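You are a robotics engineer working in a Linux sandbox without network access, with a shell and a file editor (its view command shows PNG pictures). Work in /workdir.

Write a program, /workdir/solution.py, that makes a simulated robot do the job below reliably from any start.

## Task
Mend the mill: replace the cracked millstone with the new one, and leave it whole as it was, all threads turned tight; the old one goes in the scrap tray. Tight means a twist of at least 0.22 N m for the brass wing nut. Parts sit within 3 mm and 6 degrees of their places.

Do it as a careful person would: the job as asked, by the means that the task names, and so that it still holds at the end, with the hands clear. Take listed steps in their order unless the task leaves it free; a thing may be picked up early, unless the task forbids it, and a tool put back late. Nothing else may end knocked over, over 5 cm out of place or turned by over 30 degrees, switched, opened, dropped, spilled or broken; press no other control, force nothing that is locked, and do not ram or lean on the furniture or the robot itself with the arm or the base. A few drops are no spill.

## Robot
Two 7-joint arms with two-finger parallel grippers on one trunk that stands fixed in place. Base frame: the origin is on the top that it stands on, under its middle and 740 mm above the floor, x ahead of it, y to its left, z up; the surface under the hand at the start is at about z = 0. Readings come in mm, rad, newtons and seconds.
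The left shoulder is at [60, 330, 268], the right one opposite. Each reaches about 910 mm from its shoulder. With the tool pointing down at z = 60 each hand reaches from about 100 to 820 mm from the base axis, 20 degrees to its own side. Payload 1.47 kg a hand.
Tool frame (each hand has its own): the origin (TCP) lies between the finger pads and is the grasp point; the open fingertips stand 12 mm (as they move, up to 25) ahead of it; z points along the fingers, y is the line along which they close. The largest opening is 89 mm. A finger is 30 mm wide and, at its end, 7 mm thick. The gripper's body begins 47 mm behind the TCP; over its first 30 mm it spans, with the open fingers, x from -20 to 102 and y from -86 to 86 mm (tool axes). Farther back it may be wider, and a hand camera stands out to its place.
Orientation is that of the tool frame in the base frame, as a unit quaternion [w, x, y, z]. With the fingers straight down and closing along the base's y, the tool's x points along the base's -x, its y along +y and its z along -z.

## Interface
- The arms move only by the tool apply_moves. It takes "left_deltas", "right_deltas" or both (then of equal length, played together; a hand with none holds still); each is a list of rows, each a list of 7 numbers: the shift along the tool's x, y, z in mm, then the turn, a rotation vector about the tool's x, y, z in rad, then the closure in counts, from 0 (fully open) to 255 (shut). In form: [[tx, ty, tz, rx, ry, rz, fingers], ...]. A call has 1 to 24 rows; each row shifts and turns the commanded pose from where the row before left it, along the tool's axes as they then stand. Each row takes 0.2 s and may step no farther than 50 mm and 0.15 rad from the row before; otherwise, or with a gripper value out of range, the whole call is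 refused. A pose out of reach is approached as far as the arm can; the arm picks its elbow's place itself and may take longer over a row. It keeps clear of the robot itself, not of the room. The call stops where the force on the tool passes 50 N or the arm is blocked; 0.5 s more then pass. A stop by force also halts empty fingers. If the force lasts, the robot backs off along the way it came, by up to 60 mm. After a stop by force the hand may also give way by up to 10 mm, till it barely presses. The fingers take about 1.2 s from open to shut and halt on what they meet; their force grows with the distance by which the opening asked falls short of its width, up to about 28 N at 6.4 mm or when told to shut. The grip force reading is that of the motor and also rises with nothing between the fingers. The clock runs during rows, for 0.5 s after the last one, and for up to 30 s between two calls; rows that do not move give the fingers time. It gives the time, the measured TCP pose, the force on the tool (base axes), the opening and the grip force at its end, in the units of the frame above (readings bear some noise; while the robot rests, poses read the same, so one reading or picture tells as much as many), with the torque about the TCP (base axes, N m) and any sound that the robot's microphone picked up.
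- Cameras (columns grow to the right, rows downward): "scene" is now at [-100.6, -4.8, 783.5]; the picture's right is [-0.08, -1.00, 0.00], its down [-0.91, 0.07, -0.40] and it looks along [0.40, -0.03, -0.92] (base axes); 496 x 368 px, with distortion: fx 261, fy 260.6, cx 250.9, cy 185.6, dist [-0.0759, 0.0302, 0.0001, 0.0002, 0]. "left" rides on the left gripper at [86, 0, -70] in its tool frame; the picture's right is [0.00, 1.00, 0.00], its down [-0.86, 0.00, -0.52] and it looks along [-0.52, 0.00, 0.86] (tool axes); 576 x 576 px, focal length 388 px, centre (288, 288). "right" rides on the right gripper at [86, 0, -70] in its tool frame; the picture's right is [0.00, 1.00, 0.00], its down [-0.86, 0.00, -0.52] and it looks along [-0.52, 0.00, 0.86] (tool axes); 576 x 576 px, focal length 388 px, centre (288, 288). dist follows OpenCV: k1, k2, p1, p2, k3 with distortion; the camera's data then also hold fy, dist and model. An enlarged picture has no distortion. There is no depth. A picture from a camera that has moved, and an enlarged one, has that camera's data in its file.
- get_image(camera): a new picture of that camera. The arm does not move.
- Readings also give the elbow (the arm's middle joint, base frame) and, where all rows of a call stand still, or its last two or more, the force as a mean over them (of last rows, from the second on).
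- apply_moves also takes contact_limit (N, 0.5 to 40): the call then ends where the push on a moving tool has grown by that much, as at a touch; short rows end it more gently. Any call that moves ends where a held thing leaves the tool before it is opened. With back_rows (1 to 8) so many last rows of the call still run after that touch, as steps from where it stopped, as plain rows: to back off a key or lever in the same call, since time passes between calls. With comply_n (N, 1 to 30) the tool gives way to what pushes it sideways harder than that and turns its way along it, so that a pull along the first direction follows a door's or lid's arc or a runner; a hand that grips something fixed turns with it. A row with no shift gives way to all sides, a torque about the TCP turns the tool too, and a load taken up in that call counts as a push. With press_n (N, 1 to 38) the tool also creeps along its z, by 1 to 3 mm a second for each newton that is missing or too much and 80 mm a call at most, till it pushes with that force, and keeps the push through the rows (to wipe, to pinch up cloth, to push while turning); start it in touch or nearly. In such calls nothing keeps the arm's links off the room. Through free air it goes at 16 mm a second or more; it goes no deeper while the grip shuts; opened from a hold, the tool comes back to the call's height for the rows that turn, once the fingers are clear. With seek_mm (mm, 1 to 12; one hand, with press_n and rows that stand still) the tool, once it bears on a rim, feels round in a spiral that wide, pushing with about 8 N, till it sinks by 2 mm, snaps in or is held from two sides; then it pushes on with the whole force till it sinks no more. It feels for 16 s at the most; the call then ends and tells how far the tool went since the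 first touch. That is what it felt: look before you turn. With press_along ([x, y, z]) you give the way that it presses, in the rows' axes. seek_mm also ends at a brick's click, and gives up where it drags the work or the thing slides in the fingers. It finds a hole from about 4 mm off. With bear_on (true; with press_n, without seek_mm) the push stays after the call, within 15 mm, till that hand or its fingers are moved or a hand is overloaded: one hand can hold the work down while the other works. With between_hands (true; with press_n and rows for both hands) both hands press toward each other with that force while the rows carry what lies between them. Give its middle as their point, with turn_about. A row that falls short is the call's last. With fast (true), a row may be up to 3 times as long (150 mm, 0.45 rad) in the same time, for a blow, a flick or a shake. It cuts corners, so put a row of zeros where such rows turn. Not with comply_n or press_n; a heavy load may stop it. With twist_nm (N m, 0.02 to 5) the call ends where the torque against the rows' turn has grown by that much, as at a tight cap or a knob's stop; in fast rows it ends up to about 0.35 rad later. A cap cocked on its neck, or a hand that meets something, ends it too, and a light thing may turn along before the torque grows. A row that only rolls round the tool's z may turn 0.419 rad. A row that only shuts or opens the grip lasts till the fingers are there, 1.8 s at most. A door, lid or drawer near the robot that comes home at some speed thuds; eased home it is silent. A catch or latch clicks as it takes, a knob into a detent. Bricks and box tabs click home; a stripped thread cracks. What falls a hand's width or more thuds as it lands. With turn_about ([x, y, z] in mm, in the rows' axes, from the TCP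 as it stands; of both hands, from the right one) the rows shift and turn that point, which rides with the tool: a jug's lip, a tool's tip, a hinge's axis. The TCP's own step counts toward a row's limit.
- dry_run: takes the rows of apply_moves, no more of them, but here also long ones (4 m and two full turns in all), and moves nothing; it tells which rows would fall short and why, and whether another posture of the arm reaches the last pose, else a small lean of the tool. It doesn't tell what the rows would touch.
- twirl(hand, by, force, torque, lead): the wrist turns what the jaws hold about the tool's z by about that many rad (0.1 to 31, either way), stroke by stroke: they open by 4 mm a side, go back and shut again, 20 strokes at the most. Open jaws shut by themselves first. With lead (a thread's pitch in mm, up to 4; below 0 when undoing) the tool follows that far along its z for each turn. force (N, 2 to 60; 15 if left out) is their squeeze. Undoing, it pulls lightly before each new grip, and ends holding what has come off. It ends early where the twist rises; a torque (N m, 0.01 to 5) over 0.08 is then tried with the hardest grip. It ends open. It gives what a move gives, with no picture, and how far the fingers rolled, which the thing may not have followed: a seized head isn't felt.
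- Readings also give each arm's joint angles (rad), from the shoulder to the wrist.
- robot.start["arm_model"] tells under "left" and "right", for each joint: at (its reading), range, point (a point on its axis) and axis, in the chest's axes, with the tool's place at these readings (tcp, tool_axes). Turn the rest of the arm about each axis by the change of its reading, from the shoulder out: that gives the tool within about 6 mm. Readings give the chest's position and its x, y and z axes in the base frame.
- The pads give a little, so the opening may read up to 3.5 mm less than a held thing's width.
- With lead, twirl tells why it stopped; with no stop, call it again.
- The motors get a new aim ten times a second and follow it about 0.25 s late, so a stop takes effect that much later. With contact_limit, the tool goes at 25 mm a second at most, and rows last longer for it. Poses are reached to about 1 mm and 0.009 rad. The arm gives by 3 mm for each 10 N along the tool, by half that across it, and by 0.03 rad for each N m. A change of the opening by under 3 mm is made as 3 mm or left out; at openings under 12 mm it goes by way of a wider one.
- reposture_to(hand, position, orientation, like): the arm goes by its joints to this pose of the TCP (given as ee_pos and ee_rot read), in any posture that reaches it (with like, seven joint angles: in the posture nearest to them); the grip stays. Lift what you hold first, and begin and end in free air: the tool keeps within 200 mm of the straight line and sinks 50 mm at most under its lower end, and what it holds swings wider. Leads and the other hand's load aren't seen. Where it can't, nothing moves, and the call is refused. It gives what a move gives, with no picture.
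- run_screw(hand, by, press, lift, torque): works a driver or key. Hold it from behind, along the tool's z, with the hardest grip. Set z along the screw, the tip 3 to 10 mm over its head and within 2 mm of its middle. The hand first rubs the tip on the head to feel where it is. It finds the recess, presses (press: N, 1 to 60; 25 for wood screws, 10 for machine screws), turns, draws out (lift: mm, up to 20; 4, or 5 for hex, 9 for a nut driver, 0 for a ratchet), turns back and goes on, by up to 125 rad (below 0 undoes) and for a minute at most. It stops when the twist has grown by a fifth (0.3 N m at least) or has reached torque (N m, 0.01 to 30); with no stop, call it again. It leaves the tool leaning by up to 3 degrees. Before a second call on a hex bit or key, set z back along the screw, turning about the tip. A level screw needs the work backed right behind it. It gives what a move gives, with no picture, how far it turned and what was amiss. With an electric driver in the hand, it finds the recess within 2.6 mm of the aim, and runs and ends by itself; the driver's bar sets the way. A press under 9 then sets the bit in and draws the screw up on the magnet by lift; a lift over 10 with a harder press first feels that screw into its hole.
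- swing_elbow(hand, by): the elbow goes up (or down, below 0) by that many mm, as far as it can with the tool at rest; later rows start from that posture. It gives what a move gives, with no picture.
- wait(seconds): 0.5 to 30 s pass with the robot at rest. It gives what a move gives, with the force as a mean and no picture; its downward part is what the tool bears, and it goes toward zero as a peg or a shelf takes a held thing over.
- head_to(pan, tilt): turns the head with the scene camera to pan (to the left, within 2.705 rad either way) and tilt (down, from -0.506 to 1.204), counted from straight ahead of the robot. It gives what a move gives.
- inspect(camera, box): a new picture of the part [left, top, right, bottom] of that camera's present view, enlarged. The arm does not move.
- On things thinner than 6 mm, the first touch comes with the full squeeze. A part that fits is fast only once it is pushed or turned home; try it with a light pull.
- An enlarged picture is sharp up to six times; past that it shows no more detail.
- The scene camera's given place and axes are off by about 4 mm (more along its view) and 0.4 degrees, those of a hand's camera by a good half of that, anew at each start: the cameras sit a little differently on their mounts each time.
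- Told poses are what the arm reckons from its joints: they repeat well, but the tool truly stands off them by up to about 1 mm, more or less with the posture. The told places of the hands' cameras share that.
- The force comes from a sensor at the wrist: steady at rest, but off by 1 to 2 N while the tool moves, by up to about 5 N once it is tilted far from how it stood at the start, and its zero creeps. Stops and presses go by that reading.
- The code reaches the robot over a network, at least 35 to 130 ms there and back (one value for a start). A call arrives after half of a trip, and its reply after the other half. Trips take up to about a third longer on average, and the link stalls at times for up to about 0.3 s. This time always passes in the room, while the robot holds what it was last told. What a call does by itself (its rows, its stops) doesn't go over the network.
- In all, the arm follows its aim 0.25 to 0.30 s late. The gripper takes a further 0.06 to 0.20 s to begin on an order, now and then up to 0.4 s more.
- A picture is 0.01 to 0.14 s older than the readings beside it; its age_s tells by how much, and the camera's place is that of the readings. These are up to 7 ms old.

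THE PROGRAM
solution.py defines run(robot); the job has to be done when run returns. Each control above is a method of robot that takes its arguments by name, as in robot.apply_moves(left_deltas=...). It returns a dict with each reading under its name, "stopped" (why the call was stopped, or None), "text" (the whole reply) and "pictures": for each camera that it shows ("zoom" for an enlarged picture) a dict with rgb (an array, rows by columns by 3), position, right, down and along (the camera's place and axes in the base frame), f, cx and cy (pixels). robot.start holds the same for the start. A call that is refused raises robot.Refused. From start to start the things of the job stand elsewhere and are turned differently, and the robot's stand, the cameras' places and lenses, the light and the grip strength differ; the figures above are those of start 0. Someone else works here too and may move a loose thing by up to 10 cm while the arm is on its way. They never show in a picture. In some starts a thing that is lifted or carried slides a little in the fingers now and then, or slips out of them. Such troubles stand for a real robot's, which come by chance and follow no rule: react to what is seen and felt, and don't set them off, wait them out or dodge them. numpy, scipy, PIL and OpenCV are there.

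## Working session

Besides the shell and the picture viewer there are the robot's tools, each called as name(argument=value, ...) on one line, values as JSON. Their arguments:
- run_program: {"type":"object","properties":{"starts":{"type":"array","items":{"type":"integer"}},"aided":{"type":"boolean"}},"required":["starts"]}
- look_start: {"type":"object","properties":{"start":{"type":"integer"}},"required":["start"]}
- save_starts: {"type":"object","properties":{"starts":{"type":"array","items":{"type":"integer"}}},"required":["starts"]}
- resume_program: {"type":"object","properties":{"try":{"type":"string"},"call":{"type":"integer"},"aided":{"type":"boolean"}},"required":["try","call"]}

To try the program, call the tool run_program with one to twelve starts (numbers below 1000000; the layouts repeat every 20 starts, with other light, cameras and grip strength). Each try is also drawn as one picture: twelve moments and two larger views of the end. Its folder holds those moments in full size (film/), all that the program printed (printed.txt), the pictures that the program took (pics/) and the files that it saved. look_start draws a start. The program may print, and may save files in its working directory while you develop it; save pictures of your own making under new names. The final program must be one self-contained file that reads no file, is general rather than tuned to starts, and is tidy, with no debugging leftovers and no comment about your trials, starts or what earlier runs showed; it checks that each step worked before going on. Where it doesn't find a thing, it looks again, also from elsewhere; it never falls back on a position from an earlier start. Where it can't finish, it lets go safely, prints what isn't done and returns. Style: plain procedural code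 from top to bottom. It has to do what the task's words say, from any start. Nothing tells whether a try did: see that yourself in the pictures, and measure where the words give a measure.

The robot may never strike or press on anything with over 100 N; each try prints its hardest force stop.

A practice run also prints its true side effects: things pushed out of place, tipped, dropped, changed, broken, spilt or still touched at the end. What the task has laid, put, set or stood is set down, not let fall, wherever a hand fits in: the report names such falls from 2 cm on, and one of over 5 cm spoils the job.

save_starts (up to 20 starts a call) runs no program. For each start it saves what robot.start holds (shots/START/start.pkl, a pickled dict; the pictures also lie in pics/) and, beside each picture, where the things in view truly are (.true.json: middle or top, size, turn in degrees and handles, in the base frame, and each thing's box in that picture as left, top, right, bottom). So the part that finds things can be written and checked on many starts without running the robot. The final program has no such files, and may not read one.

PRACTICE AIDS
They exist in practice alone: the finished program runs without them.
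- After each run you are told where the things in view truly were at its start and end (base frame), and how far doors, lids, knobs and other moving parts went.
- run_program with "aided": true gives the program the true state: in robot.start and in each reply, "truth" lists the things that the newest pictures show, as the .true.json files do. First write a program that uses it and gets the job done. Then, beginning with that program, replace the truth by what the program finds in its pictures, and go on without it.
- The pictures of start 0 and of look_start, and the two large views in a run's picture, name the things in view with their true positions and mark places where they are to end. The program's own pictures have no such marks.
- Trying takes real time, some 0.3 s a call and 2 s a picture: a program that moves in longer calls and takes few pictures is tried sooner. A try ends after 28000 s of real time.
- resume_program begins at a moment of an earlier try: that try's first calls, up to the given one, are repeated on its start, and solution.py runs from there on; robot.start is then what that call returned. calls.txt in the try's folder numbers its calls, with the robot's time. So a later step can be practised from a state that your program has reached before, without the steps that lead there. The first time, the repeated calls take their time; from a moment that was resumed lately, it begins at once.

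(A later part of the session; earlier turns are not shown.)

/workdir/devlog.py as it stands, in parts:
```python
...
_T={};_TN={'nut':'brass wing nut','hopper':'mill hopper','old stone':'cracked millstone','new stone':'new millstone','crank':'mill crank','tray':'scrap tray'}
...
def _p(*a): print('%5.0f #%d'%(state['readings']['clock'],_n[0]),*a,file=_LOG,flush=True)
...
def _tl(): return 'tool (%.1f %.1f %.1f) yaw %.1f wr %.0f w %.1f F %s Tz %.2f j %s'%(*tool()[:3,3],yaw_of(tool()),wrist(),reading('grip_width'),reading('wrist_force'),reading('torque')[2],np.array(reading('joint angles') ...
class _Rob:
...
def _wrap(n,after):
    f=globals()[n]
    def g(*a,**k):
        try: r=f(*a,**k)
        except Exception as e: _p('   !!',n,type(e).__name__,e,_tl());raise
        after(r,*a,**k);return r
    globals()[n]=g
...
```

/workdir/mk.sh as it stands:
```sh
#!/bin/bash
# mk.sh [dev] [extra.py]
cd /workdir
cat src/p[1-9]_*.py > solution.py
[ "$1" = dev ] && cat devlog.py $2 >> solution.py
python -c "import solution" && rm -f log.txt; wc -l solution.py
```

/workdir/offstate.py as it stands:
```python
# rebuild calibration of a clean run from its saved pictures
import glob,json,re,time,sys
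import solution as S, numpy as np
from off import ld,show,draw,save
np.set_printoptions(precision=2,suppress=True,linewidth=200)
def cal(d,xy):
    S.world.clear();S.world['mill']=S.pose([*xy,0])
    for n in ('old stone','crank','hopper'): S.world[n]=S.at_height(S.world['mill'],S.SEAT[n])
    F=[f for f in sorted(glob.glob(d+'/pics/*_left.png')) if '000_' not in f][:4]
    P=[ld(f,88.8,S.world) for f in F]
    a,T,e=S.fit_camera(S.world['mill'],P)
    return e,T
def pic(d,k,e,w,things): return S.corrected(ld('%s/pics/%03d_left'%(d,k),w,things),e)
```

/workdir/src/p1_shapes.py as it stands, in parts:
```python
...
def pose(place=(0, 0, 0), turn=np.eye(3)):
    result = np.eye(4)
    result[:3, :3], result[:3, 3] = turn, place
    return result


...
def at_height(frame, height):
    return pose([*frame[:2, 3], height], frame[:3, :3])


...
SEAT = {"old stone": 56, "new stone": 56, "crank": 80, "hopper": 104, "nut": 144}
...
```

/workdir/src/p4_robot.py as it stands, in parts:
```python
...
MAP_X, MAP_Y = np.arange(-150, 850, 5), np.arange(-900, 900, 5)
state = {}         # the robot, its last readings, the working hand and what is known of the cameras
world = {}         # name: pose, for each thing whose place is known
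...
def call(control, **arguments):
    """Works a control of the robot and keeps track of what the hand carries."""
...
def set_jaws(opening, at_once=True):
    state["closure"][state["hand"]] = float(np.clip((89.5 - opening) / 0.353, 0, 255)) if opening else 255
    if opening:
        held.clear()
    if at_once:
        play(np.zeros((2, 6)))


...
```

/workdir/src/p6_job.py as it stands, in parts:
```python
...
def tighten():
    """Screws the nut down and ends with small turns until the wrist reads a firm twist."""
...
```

View /workdir/m.png

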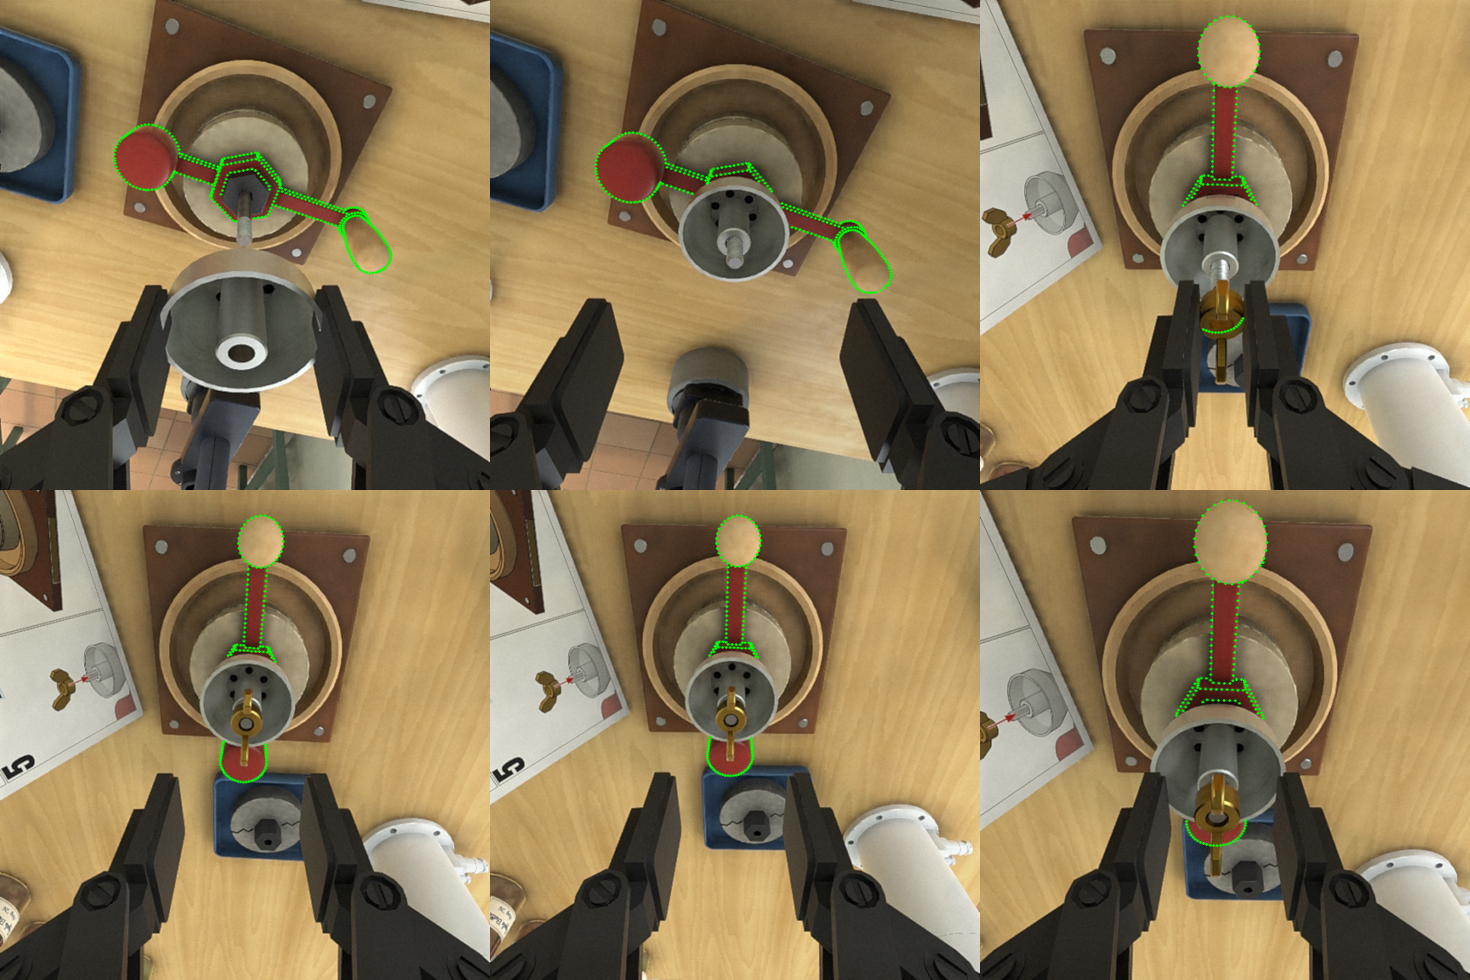

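```bash
cd /workdir && sed -n 228,321p runs/037_start88/calls.txt | awk '{printf "%s %.1f %s; ", $1,$2-p,substr($4,1,3); p=$2}'; echo; echo; sed -n 228,321p runs/037_start90/calls.txt | awk '{printf "%s %.1f %s; ", $1,$2-p,substr($4,1,3); p=$2}'; echo; ls runs/037_start88/film; cat > x_r.py <<'EOF'
def _mk(robot,folder,xy,n):
    import glob as _g,json as _j
    from PIL import Image as _I
    r=_Rob(robot);_n[0]=n
    state.update({"robot": r, "readings": robot.start, "hand": "left", "closure": {"left": 0, "right": 0},
                  "camera error": {}, "mill as seen": {}, "failed poses": [], "makeshift": False,
                  "bare table": np.ones((len(MAP_X), len(MAP_Y)), bool)})
    return r
def _tr(tag):
    call('get_image',camera='left');_p('TRUTH',tag,[(n,_T[_TN[n]]['centre'],_T[_TN[n]]['yaw'],_T[_TN[n]]['tilt']) for n in ('crank','hopper','nut','new stone') if _TN[n] in _T],_tl())
def run(robot):
    _mk(robot,'037_start88',(280,60),231);_LIMIT[0]=1300;globals()['_T0']=_time.time()
    M=pose([278.8,59.1,0]);world['mill']=M
    state['camera error']['left']=np.array(E88);state['mill as seen']['left']=M
    for n in ('new stone','crank','hopper'): world[n]=at_height(M,SEAT[n])
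    world['nut']=at_height(M,151.5);set_jaws(45,at_once=False)
    _wrap('stroke_back',lambda r,*a:_tr('back'));_wrap('roll',lambda r,d,*a,**k:d<0 and _tr('roll %.0f'%d))
    _tr('start');tighten();_tr('end')
EOF
python - <<'EOF' >> x_r.py
from offstate import *
e,M=cal('runs/037_start88',(280,60));print('E88=',e.tolist())
EOF
tail -1 x_r.py; ./mk.sh dev x_r.py
```

```text
228 382.8 app; 229 1.7 app; 230 1.6 app; 231 0.2 get; 232 0.4 dry; 233 1.4 app; 234 0.1 get; 235 1.4 app; 236 2.4 app; 237 0.1 get; 238 0.9 app; 239 2.0 app; 240 1.7 app; 241 1.7 app; 242 2.2 app; 243 1.1 app; 244 1.8 app; 245 3.1 app; 246 2.1 app; 247 2.4 app; 248 1.1 app; 249 1.8 app; 250 3.1 app; 251 2.1 app; 252 2.4 app; 253 1.0 app; 254 1.9 app; 255 3.2 app; 256 2.1 app; 257 2.2 app; 258 1.1 app; 259 1.8 app; 260 3.0 app; 261 2.1 app; 262 2.2 app; 263 1.1 app; 264 1.8 app; 265 3.3 app; 266 2.0 app; 267 2.3 app; 268 1.0 app; 269 1.9 app; 270 3.0 app; 271 2.3 app; 272 2.2 app; 273 1.1 app; 274 1.8 app; 275 3.1 app; 276 2.0 app; 277 2.3 app; 278 1.0 app; 279 1.9 app; 280 3.0 app; 281 2.1 app; 282 2.3 app; 283 1.0 app; 284 1.9 app; 285 3.0 app; 286 2.1 app; 287 2.2 app; 288 1.1 app; 289 1.8 app; 290 3.3 app; 291 2.0 app; 292 2.3 app; 293 1.0 app; 294 1.8 app; 295 3.1 app; 296 2.1 app; 297 2.3 app; 298 1.1 app; 299 1.8 app; 300 3.1 app; 301 0.9 app; 302 1.1 wai; 303 0.8 app; 304 1.3 wai; 305 0.8 app; 306 1.1 wai; 307 0.8 app; 308 1.1 wai; 309 0.9 app; 310 1.1 wai; 311 1.6 app; 312 1.7 app; 313 0.0 get; 314 0.2 dry; 315 1.8 app; 316 0.1 get; 317 0.1 dry; 318 5.5 app; 319 0.1 get; 320 0.1 dry; 321 5.5 app; 

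228 380.0 get; 229 1.3 app; 230 2.7 app; 231 0.1 get; 232 1.0 app; 233 1.6 app; 234 1.7 app; 235 1.7 app; 236 2.2 app; 237 1.1 app; 238 1.8 app; 239 3.1 app; 240 2.1 app; 241 2.2 app; 242 1.1 app; 243 1.9 app; 244 3.2 app; 245 2.1 app; 246 2.3 app; 247 1.0 app; 248 1.9 app; 249 3.0 app; 250 1.7 app; 251 2.3 app; 252 1.0 app; 253 1.9 app; 254 3.4 app; 255 2.0 app; 256 2.3 app; 257 1.0 app; 258 1.9 app; 259 3.1 app; 260 2.2 app; 261 2.3 app; 262 1.0 app; 263 1.9 app; 264 3.1 app; 265 2.1 app; 266 2.3 app; 267 1.0 app; 268 1.9 app; 269 3.3 app; 270 2.0 app; 271 2.3 app; 272 1.1 app; 273 1.8 app; 274 3.1 app; 275 2.0 app; 276 2.3 app; 277 1.1 app; 278 1.8 app; 279 3.1 app; 280 1.8 app; 281 2.3 app; 282 1.1 app; 283 1.8 app; 284 3.1 app; 285 2.1 app; 286 2.3 app; 287 1.0 app; 288 1.9 app; 289 3.2 app; 290 1.7 app; 291 2.4 app; 292 1.0 app; 293 1.9 app; 294 3.2 app; 295 0.8 app; 296 1.2 wai; 297 0.8 app; 298 1.2 wai; 299 0.8 app; 300 1.1 wai; 301 1.7 app; 302 1.7 app; 303 0.1 get; 304 0.2 dry; 305 1.7 app; 306 0.1 get; 307 0.2 dry; 308 5.5 app; 309 0.1 get; 310 0.4 dry; 311 3.4 app; 312 0.1 get; 313 0.7 dry; 314 4.1 app; 
00_0s.png
01_27s.png
02_55s.png
03_84s.png
04_108s.png
05_138s.png
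06_174s.png
07_224s.png
08_281s.png
09_369s.png
10_459s.png
11_547s.png
E88= [0.9109376337294802, -0.23825292605203577, -2.752821283330742, -0.00025906868363892097, 0.000868078086034914, -0.00233989232983138]
1607 solution.py
```

resume_program(try="037_start88", call=231, aided=true)

```text
start 88: the program crashed; ended at 386 s after 1 calls; force stops 0; side effects: none; picture: runs/038_start88/film.png
truly, at the start (base frame, mm): new millstone middle [217.0, -140.0, 24.0], turned -99.0 degrees; mill crank middle [280.0, 55.0, 109.0], turned -90.0 degrees; mill hopper middle [280.0, 60.0, 124.0], turned -90.0 degrees; brass wing nut middle [280.0, 60.0, 155.0], turned -90.0 degrees; cracked millstone middle [280.0, 60.0, 80.0], turned -90.0 degrees; scrap tray top [250.0, 270.0, 4.0], turned -90.0 degrees; corn mill leaflet middle [524.0, -51.0, 133.0], turned -79.0 degrees; scrap tray middle [250.0, 270.0, 11.0], turned -90.0 degrees; canning jar middle [650.0, 460.0, 84.0], turned -76.0 degrees
truly, at the end (base frame, mm): new millstone middle [280.0, 60.0, 80.0], turned -91.0 degrees; mill crank middle [279.0, 54.0, 109.0], turned -91.0 degrees; mill hopper middle [280.0, 61.0, 124.0], turned -89.0 degrees; brass wing nut middle [280.0, 60.0, 163.0], turned -90.0 degrees; cracked millstone middle [249.0, 270.0, 28.0], turned -90.0 degrees; scrap tray top [250.0, 270.0, 4.0], turned -90.0 degrees; corn mill leaflet middle [524.0, -51.0, 133.0], turned -79.0 degrees; scrap tray middle [250.0, 270.0, 11.0], turned -90.0 degrees
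Traceback (most recent call last):
  File "solution.py", line 1606, in run
    _tr('start');tighten();_tr('end')
                 ~~~~~~~^^
  File "solution.py", line 1401, in tighten
    width = approach("nut")
  File "solution.py", line 1143, in approach
    goal, width, opening = choose_grip(name)
                           ~~~~~~~~~~~^^^^^^
  File "solution.py", line 1130, in choose_grip
    goal, sizes = best_pose(grips(name), finger_blocks)
                  ~~~~~~~~~^^^^^^^^^^^^^^^^^^^^^^^^^^^^
  File "solution.py", line 1513, in g
    try: r=f(*a,**k)
           ~^^^^^^^^
  File "solution.py", line 719, in best_pose
    for cost, frame, note in options:
                             ^^^^^^^
  File "solution.py", line 1096, in proper_grips
    strain = min(abs(wrist_at(seat @ grip)) for seat in seat_options(name)) if name != "old stone" else 0
                                                        ~~~~~~~~~~~~^^^^^^
  File "solution.py", line 1083, in seat_options
    return [pose(place, state["places"][name][:3, :3] @ spin("z", yaw)) for yaw in range(0, 360, period)]
                        ~~~~~^^^^^^^^^^
KeyError: 'places'
```

```bash
cd /workdir && grep -E "TRUTH|STOP|text" runs/038_start88/log.txt | sed -E 's/ j \[.*//; s/\.0//g' | cut -c1-300
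```

```text
  386 #232 TRUTH start [('crank', [279, 54, 109], -91, 0), ('hopper', [280, 61, 124], -89, 0), ('nut', [280, 60, 163], -90, 0), ('new stone', [280, 60, 80], -91, 0)] tool (279.2 61.7 247) yaw -267.7 wr -27 w 45.1 F [-0.1, -0.1, -0.1] Tz 00
```

```bash
cd /workdir && sed -i "s/    world\['nut'\]=at_height(M,151.5);/    state['places']={n:at_height(M,SEAT[n]) for n in SEAT};world['nut']=at_height(M,151.5);/" x_r.py && ./mk.sh dev x_r.py
```

```text
1607 solution.py
```

resume_program(try="037_start88", call=231, aided=true)

```text
start 88: the program ran to its end; ended at 537 s after 114 calls; force stops 0; side effects: none; picture: runs/039_start88/film.png
truly, at the start (base frame, mm): new millstone middle [217.0, -140.0, 24.0], turned -99.0 degrees; mill crank middle [280.0, 55.0, 109.0], turned -90.0 degrees; mill hopper middle [280.0, 60.0, 124.0], turned -90.0 degrees; brass wing nut middle [280.0, 60.0, 155.0], turned -90.0 degrees; cracked millstone middle [280.0, 60.0, 80.0], turned -90.0 degrees; scrap tray top [250.0, 270.0, 4.0], turned -90.0 degrees; corn mill leaflet middle [524.0, -51.0, 133.0], turned -79.0 degrees; scrap tray middle [250.0, 270.0, 11.0], turned -90.0 degrees; canning jar middle [650.0, 460.0, 84.0], turned -76.0 degrees
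truly, at the end (base frame, mm): new millstone middle [280.0, 60.0, 80.0], turned -91.0 degrees; mill crank middle [280.0, 54.0, 109.0], turned -92.0 degrees; mill hopper middle [280.0, 61.0, 124.0], turned -89.0 degrees; brass wing nut middle [280.0, 60.0, 155.0], turned -120.0 degrees; cracked millstone middle [249.0, 270.0, 28.0], turned -90.0 degrees; scrap tray top [250.0, 270.0, 4.0], turned -90.0 degrees; corn mill leaflet middle [524.0, -51.0, 133.0], turned -79.0 degrees; scrap tray middle [250.0, 270.0, 11.0], turned -90.0 degrees
```

```bash
cd /workdir && grep -E "TRUTH|STOP|text" runs/039_start88/log.txt | sed -E 's/ j \[.*//; s/\.0([],) ])/\1/g; s/[(\x27]//g' | cut -c1-260
```

```text
  386 #232 TRUTH start [crank, [279, 54, 109], -91, 0), hopper, [280, 61, 124], -89, 0), nut, [280, 60, 163], -90, 0), new stone, [280, 60, 80], -91, 0)] tool 279.5 61.6 247.3) yaw -267.7 wr -27 w 45.1 F [-0.1, -0.1, -0.1] Tz 0.00
  397 #242 TRUTH roll -65 [crank, [279, 54, 109], -91, 0), hopper, [280, 61, 124], -89, 0), nut, [280, 60, 163], -155, 0), new stone, [280, 60, 80], -91, 0)] tool 279.1 59.4 179.1) yaw 25.9 wr -90 w 16.6 F [0.2, 0.3, 0.3] Tz 0.01
  402 #246 TRUTH back [crank, [279, 54, 109], -91, 0), hopper, [280, 61, 124], -89, 0), nut, [280, 60, 163], -155, 0), new stone, [280, 60, 80], -91, 0)] tool 279 59.2 178.2) yaw -154.1 wr 78 w 52.2 F [-0.3, -0.4, -0.3] Tz 0.01
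  407 #249 TRUTH roll -173 [crank, [279, 54, 109], -91, 0), hopper, [280, 61, 124], -89, 0), nut, [280, 60, 162], 32, 0), new stone, [280, 60, 80], -91, 0)] tool 281.4 60.7 177.5) yaw 32.6 wr -84 w 16.6 F [7.3, 3.4, 0] Tz 0.04
  412 #253 TRUTH back [crank, [279, 54, 109], -91, 0), hopper, [280, 61, 124], -89, 0), nut, [280, 60, 162], 32, 0), new stone, [280, 60, 80], -91, 0)] tool 278.4 59.1 177.8) yaw -147.2 wr 85 w 52.2 F [-0.4, 0.1, -0.1] Tz 0.00
  418 #256 TRUTH roll -180 [crank, [279, 54, 109], -91, 0), hopper, [280, 61, 124], -89, 0), nut, [280, 60, 162], -148, 0), new stone, [280, 60, 80], -91, 0)] tool 281.4 60.7 177) yaw 32.3 wr -85 w 16.6 F [5, 4.7, 0.2] Tz 0.03
  423 #260 TRUTH back [crank, [279, 54, 109], -91, 0), hopper, [280, 61, 124], -89, 0), nut, [280, 60, 162], -148, 0), new stone, [280, 60, 80], -91, 0)] tool 278.5 59.3 176.8) yaw -147.4 wr 85 w 52.2 F [0, 0, 0.3] Tz 0.01
  428 #263 TRUTH roll -180 [crank, [279, 54, 109], -91, 0), hopper, [280, 61, 124], -89, 0), nut, [280, 60, 161], 33, 0), new stone, [280, 60, 80], -91, 0)] tool 281.3 60.7 176.2) yaw 32.6 wr -84 w 16.6 F [6.3, 4.8, 2.6] Tz 0.04
  434 #267 TRUTH back [crank, [279, 54, 109], -91, 0), hopper, [280, 61, 124], -89, 0), nut, [280, 60, 161], 33, 0), new stone, [280, 60, 80], -91, 0)] tool 279.3 59.4 175.9) yaw -147.3 wr 85 w 52.2 F [0, 0, 0] Tz 0.00
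  439 #270 TRUTH roll -180 [crank, [279, 54, 109], -91, 0), hopper, [280, 61, 124], -89, 0), nut, [280, 60, 160], -147, 0), new stone, [280, 60, 80], -91, 0)] tool 280.9 60.4 175.3) yaw 32.6 wr -85 w 16.6 F [4.2, 2.3, 0] Tz 0.04
  445 #274 TRUTH back [crank, [279, 54, 109], -91, 0), hopper, [280, 61, 124], -89, 0), nut, [280, 60, 160], -147, 0), new stone, [280, 60, 80], -91, 0)] tool 278.6 59.9 175.3) yaw -147.1 wr 85 w 52.2 F [0, 0, 0.1] Tz 0.01
  450 #277 TRUTH roll -180 [crank, [279, 54, 109], -91, 0), hopper, [280, 61, 124], -89, 0), nut, [280, 60, 160], 34, 0), new stone, [280, 60, 80], -91, 0)] tool 280.9 60.5 174.7) yaw 32.8 wr -85 w 16.6 F [4.9, 3, 0.1] Tz 0.04
  455 #281 TRUTH back [crank, [279, 54, 109], -91, 0), hopper, [280, 61, 124], -89, 0), nut, [280, 60, 160], 33, 0), new stone, [280, 60, 80], -91, 0)] tool 279.1 59.4 175.3) yaw -147.1 wr 84 w 52.2 F [-0.1, 0, -0.1] Tz 0.01
  460 #284 TRUTH roll -179 [crank, [279, 54, 109], -91, 0), hopper, [280, 61, 124], -89, 0), nut, [280, 60, 159], -145, 0), new stone, [280, 60, 80], -91, 0)] tool 280.7 60.4 174.5) yaw 33.8 wr -85 w 16.6 F [5.2, 5, 2.2] Tz 0.04
  465 #288 TRUTH back [crank, [279, 54, 109], -91, 0), hopper, [280, 61, 124], -89, 0), nut, [280, 60, 159], -146, 0), new stone, [280, 60, 80], -91, 0)] tool 278.5 59.5 174.7) yaw -145.8 wr 85 w 52.2 F [-0.2, 0, -0.1] Tz 0.01
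  471 #291 TRUTH roll -180 [crank, [279, 54, 109], -91, 0), hopper, [280, 61, 124], -89, 0), nut, [280, 60, 158], 34, 0), new stone, [280, 60, 80], -91, 0)] tool 281 60.5 173.7) yaw 33.6 wr -85 w 16.6 F [6.1, 3.9, -0.5] Tz 0.04
  476 #295 TRUTH back [crank, [279, 54, 109], -91, 0), hopper, [280, 61, 124], -89, 0), nut, [280, 60, 158], 34, 0), new stone, [280, 60, 80], -91, 0)] tool 278.9 58.8 174.6) yaw -146.4 wr 84 w 52.2 F [-0.2, -0.1, 0] Tz 0.00
  481 #298 TRUTH roll -179 [crank, [279, 54, 109], -91, 0), hopper, [280, 61, 124], -89, 0), nut, [280, 60, 158], -143, 0), new stone, [280, 60, 80], -91, 0)] tool 280.8 60.6 174.1) yaw 34.5 wr -85 w 16.6 F [4.7, 5.1, 1.8] Tz 0.04
  486 #302 TRUTH back [crank, [279, 54, 109], -91, 0), hopper, [280, 61, 124], -89, 0), nut, [280, 60, 158], -143, 0), new stone, [280, 60, 80], -91, 0)] tool 279.5 59.1 173.6) yaw -145.3 wr 85 w 52.2 F [-0.3, 0, -0.3] Tz 0.01
  491 #305 TRUTH roll -180 [crank, [279, 54, 109], -91, 0), hopper, [280, 61, 124], -89, 0), nut, [280, 60, 157], 42, 0), new stone, [280, 60, 80], -91, 0)] tool 280.3 59.8 172.8) yaw 34.4 wr -85 w 16.6 F [3, 3.3, -0.2] Tz 0.00
  497 #309 TRUTH back [crank, [279, 54, 109], -91, 0), hopper, [280, 61, 124], -89, 0), nut, [280, 60, 157], 42, 0), new stone, [280, 60, 80], -91, 0)] tool 279.2 59 172.7) yaw -145.3 wr 85 w 52.2 F [0, 0.1, 0] Tz 0.01
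  502 #312 TRUTH roll -180 [crank, [279, 54, 109], -91, 0), hopper, [280, 61, 124], -89, 0), nut, [280, 60, 157], -124, 0), new stone, [280, 60, 80], -91, 0)] tool 280.1 60 172) yaw 35 wr -85 w 15.9 F [2.2, 5.4, 2.6] Tz 0.03
  508 #316 TRUTH back [crank, [279, 54, 109], -91, 0), hopper, [280, 61, 124], -89, 0), nut, [280, 60, 157], -125, 0), new stone, [280, 60, 80], -91, 0)] tool 278.6 58.6 172.5) yaw -144.6 wr 86 w 52.2 F [-0.2, -0.1, -0.2] Tz 0.00
  513 #319 TRUTH roll -181 [crank, [279, 54, 109], -91, 0), hopper, [280, 61, 124], -89, 0), nut, [280, 60, 156], 55, 0), new stone, [280, 60, 80], -91, 0)] tool 281.5 60.8 171.7) yaw 34.4 wr -86 w 15.9 F [5.9, 3.9, -0.2] Tz 0.04
  518 #323 TRUTH back [crank, [279, 54, 109], -91, 0), hopper, [280, 61, 124], -89, 0), nut, [280, 60, 156], 54, 0), new stone, [280, 60, 80], -91, 0)] tool 279.3 58.3 171.5) yaw -145.1 wr 85 w 52.2 F [0.2, 0.1, 0.1] Tz 0.01
  520 #325       STOP stopped in row 13 left hand): the torque grew by the amount asked; the commanded pose is now the measured one
  523 #326 TRUTH roll -180 [crank, [279, 54, 109], -91, 0), hopper, [280, 61, 124], -89, 0), nut, [280, 60, 155], -117, 0), new stone, [280, 60, 80], -91, 0)] tool 280.4 60.2 170.6) yaw 51.1 wr -70 w 16.6 F [-1, -0.1, 0] Tz -0.20
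  524 #328 TRUTH roll -3 [crank, [279, 54, 109], -91, 0), hopper, [280, 61, 124], -89, 0), nut, [280, 60, 155], -117, 0), new stone, [280, 60, 80], -91, 0)] tool 280.6 60.4 170.6) yaw 48.7 wr -73 w 16.3 F [-0.4, 0, 0.2] Tz 0.01
  527 #331 TRUTH roll -3 [crank, [279, 54, 109], -91, 0), hopper, [280, 61, 124], -89, 0), nut, [280, 60, 155], -117, 0), new stone, [280, 60, 80], -91, 0)] tool 280.6 60.4 170.6) yaw 46 wr -75 w 16.3 F [0.2, -0.2, -0.2] Tz -0.01
  529 #334 TRUTH roll -3 [crank, [279, 54, 109], -91, 0), hopper, [280, 61, 124], -89, 0), nut, [280, 60, 155], -117, 0), new stone, [280, 60, 80], -91, 0)] tool 280.6 60.4 170.6) yaw 43 wr -78 w 15.9 F [-0.1, 0.1, -0.1] Tz 0.05
  531 #337 TRUTH roll -3 [crank, [279, 54, 109], -91, 0), hopper, [280, 61, 124], -89, 0), nut, [280, 60, 155], -117, 0), new stone, [280, 60, 80], -91, 0)] tool 280.4 60.3 170.6) yaw 40.9 wr -80 w 15.9 F [-0.9, -0.4, 0] Tz 0.44
  533 #340 TRUTH roll -3 [crank, [279, 54, 109], -91, 0), hopper, [280, 61, 124], -89, 0), nut, [280, 60, 155], -119, 0), new stone, [280, 60, 80], -91, 0)] tool 280.4 60.3 170.6) yaw 38.1 wr -83 w 16.3 F [-1.2, -0.3, 0.2] Tz 0.62
  537 #345 TRUTH end [crank, [280, 54, 109], -92, 0), hopper, [280, 61, 124], -89, 0), nut, [280, 60, 155], -120, 0), new stone, [280, 60, 80], -91, 0)] tool 280.6 60.7 241) yaw 36.8 wr -84 w 52.5 F [0, -0.2, -0.4] Tz 0.00
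```

```bash
cd /workdir && ls && cat mk.sh && wc -l src/*.py
```

```text
aided.py
cal0.npy
cal0b.npy
dev.py
devlog.py
e1.py
e2.py
e3.py
e4.py
e5.py
e6.py
e7.py
e8.py
e9.py
ed.py
final_v1.py
final_v2.py
geo.py
good_017.py
m.png
m1.png
m2.png
m4.png
m_a.png
mk.sh
mkx.sh
mont.py
off.py
offstate.py
pics
runs
shots
sl.sh
solution.py
solution_aided_backup.py
src
start0
t1.py
t10.py
t11.py
t12.py
t13.py
t14.py
t15.py
t16.py
t17.py
t18.py
t19.py
t2.py
t20.py
t21.py
t22.py
t23.py
t24.py
t3.py
t4.py
t5.py
t6.py
t7.out
t7.py
t8.py
t9.py
vis.py
x_base.py
x_cal.py
x_drop.py
x_r.py
x_reach.py
#!/bin/bash
# mk.sh [dev] [extra.py]
cd /workdir
cat src/p[1-9]_*.py > solution.py
[ "$1" = dev ] && cat devlog.py $2 >> solution.py
python -c "import solution" && rm -f log.txt; wc -l solution.py
  196 src/p1_shapes.py
  146 src/p2_fit.py
  141 src/p3_search.py
  293 src/p4_robot.py
  274 src/p5_look.py
  431 src/p6_job.py
 1481 total
```

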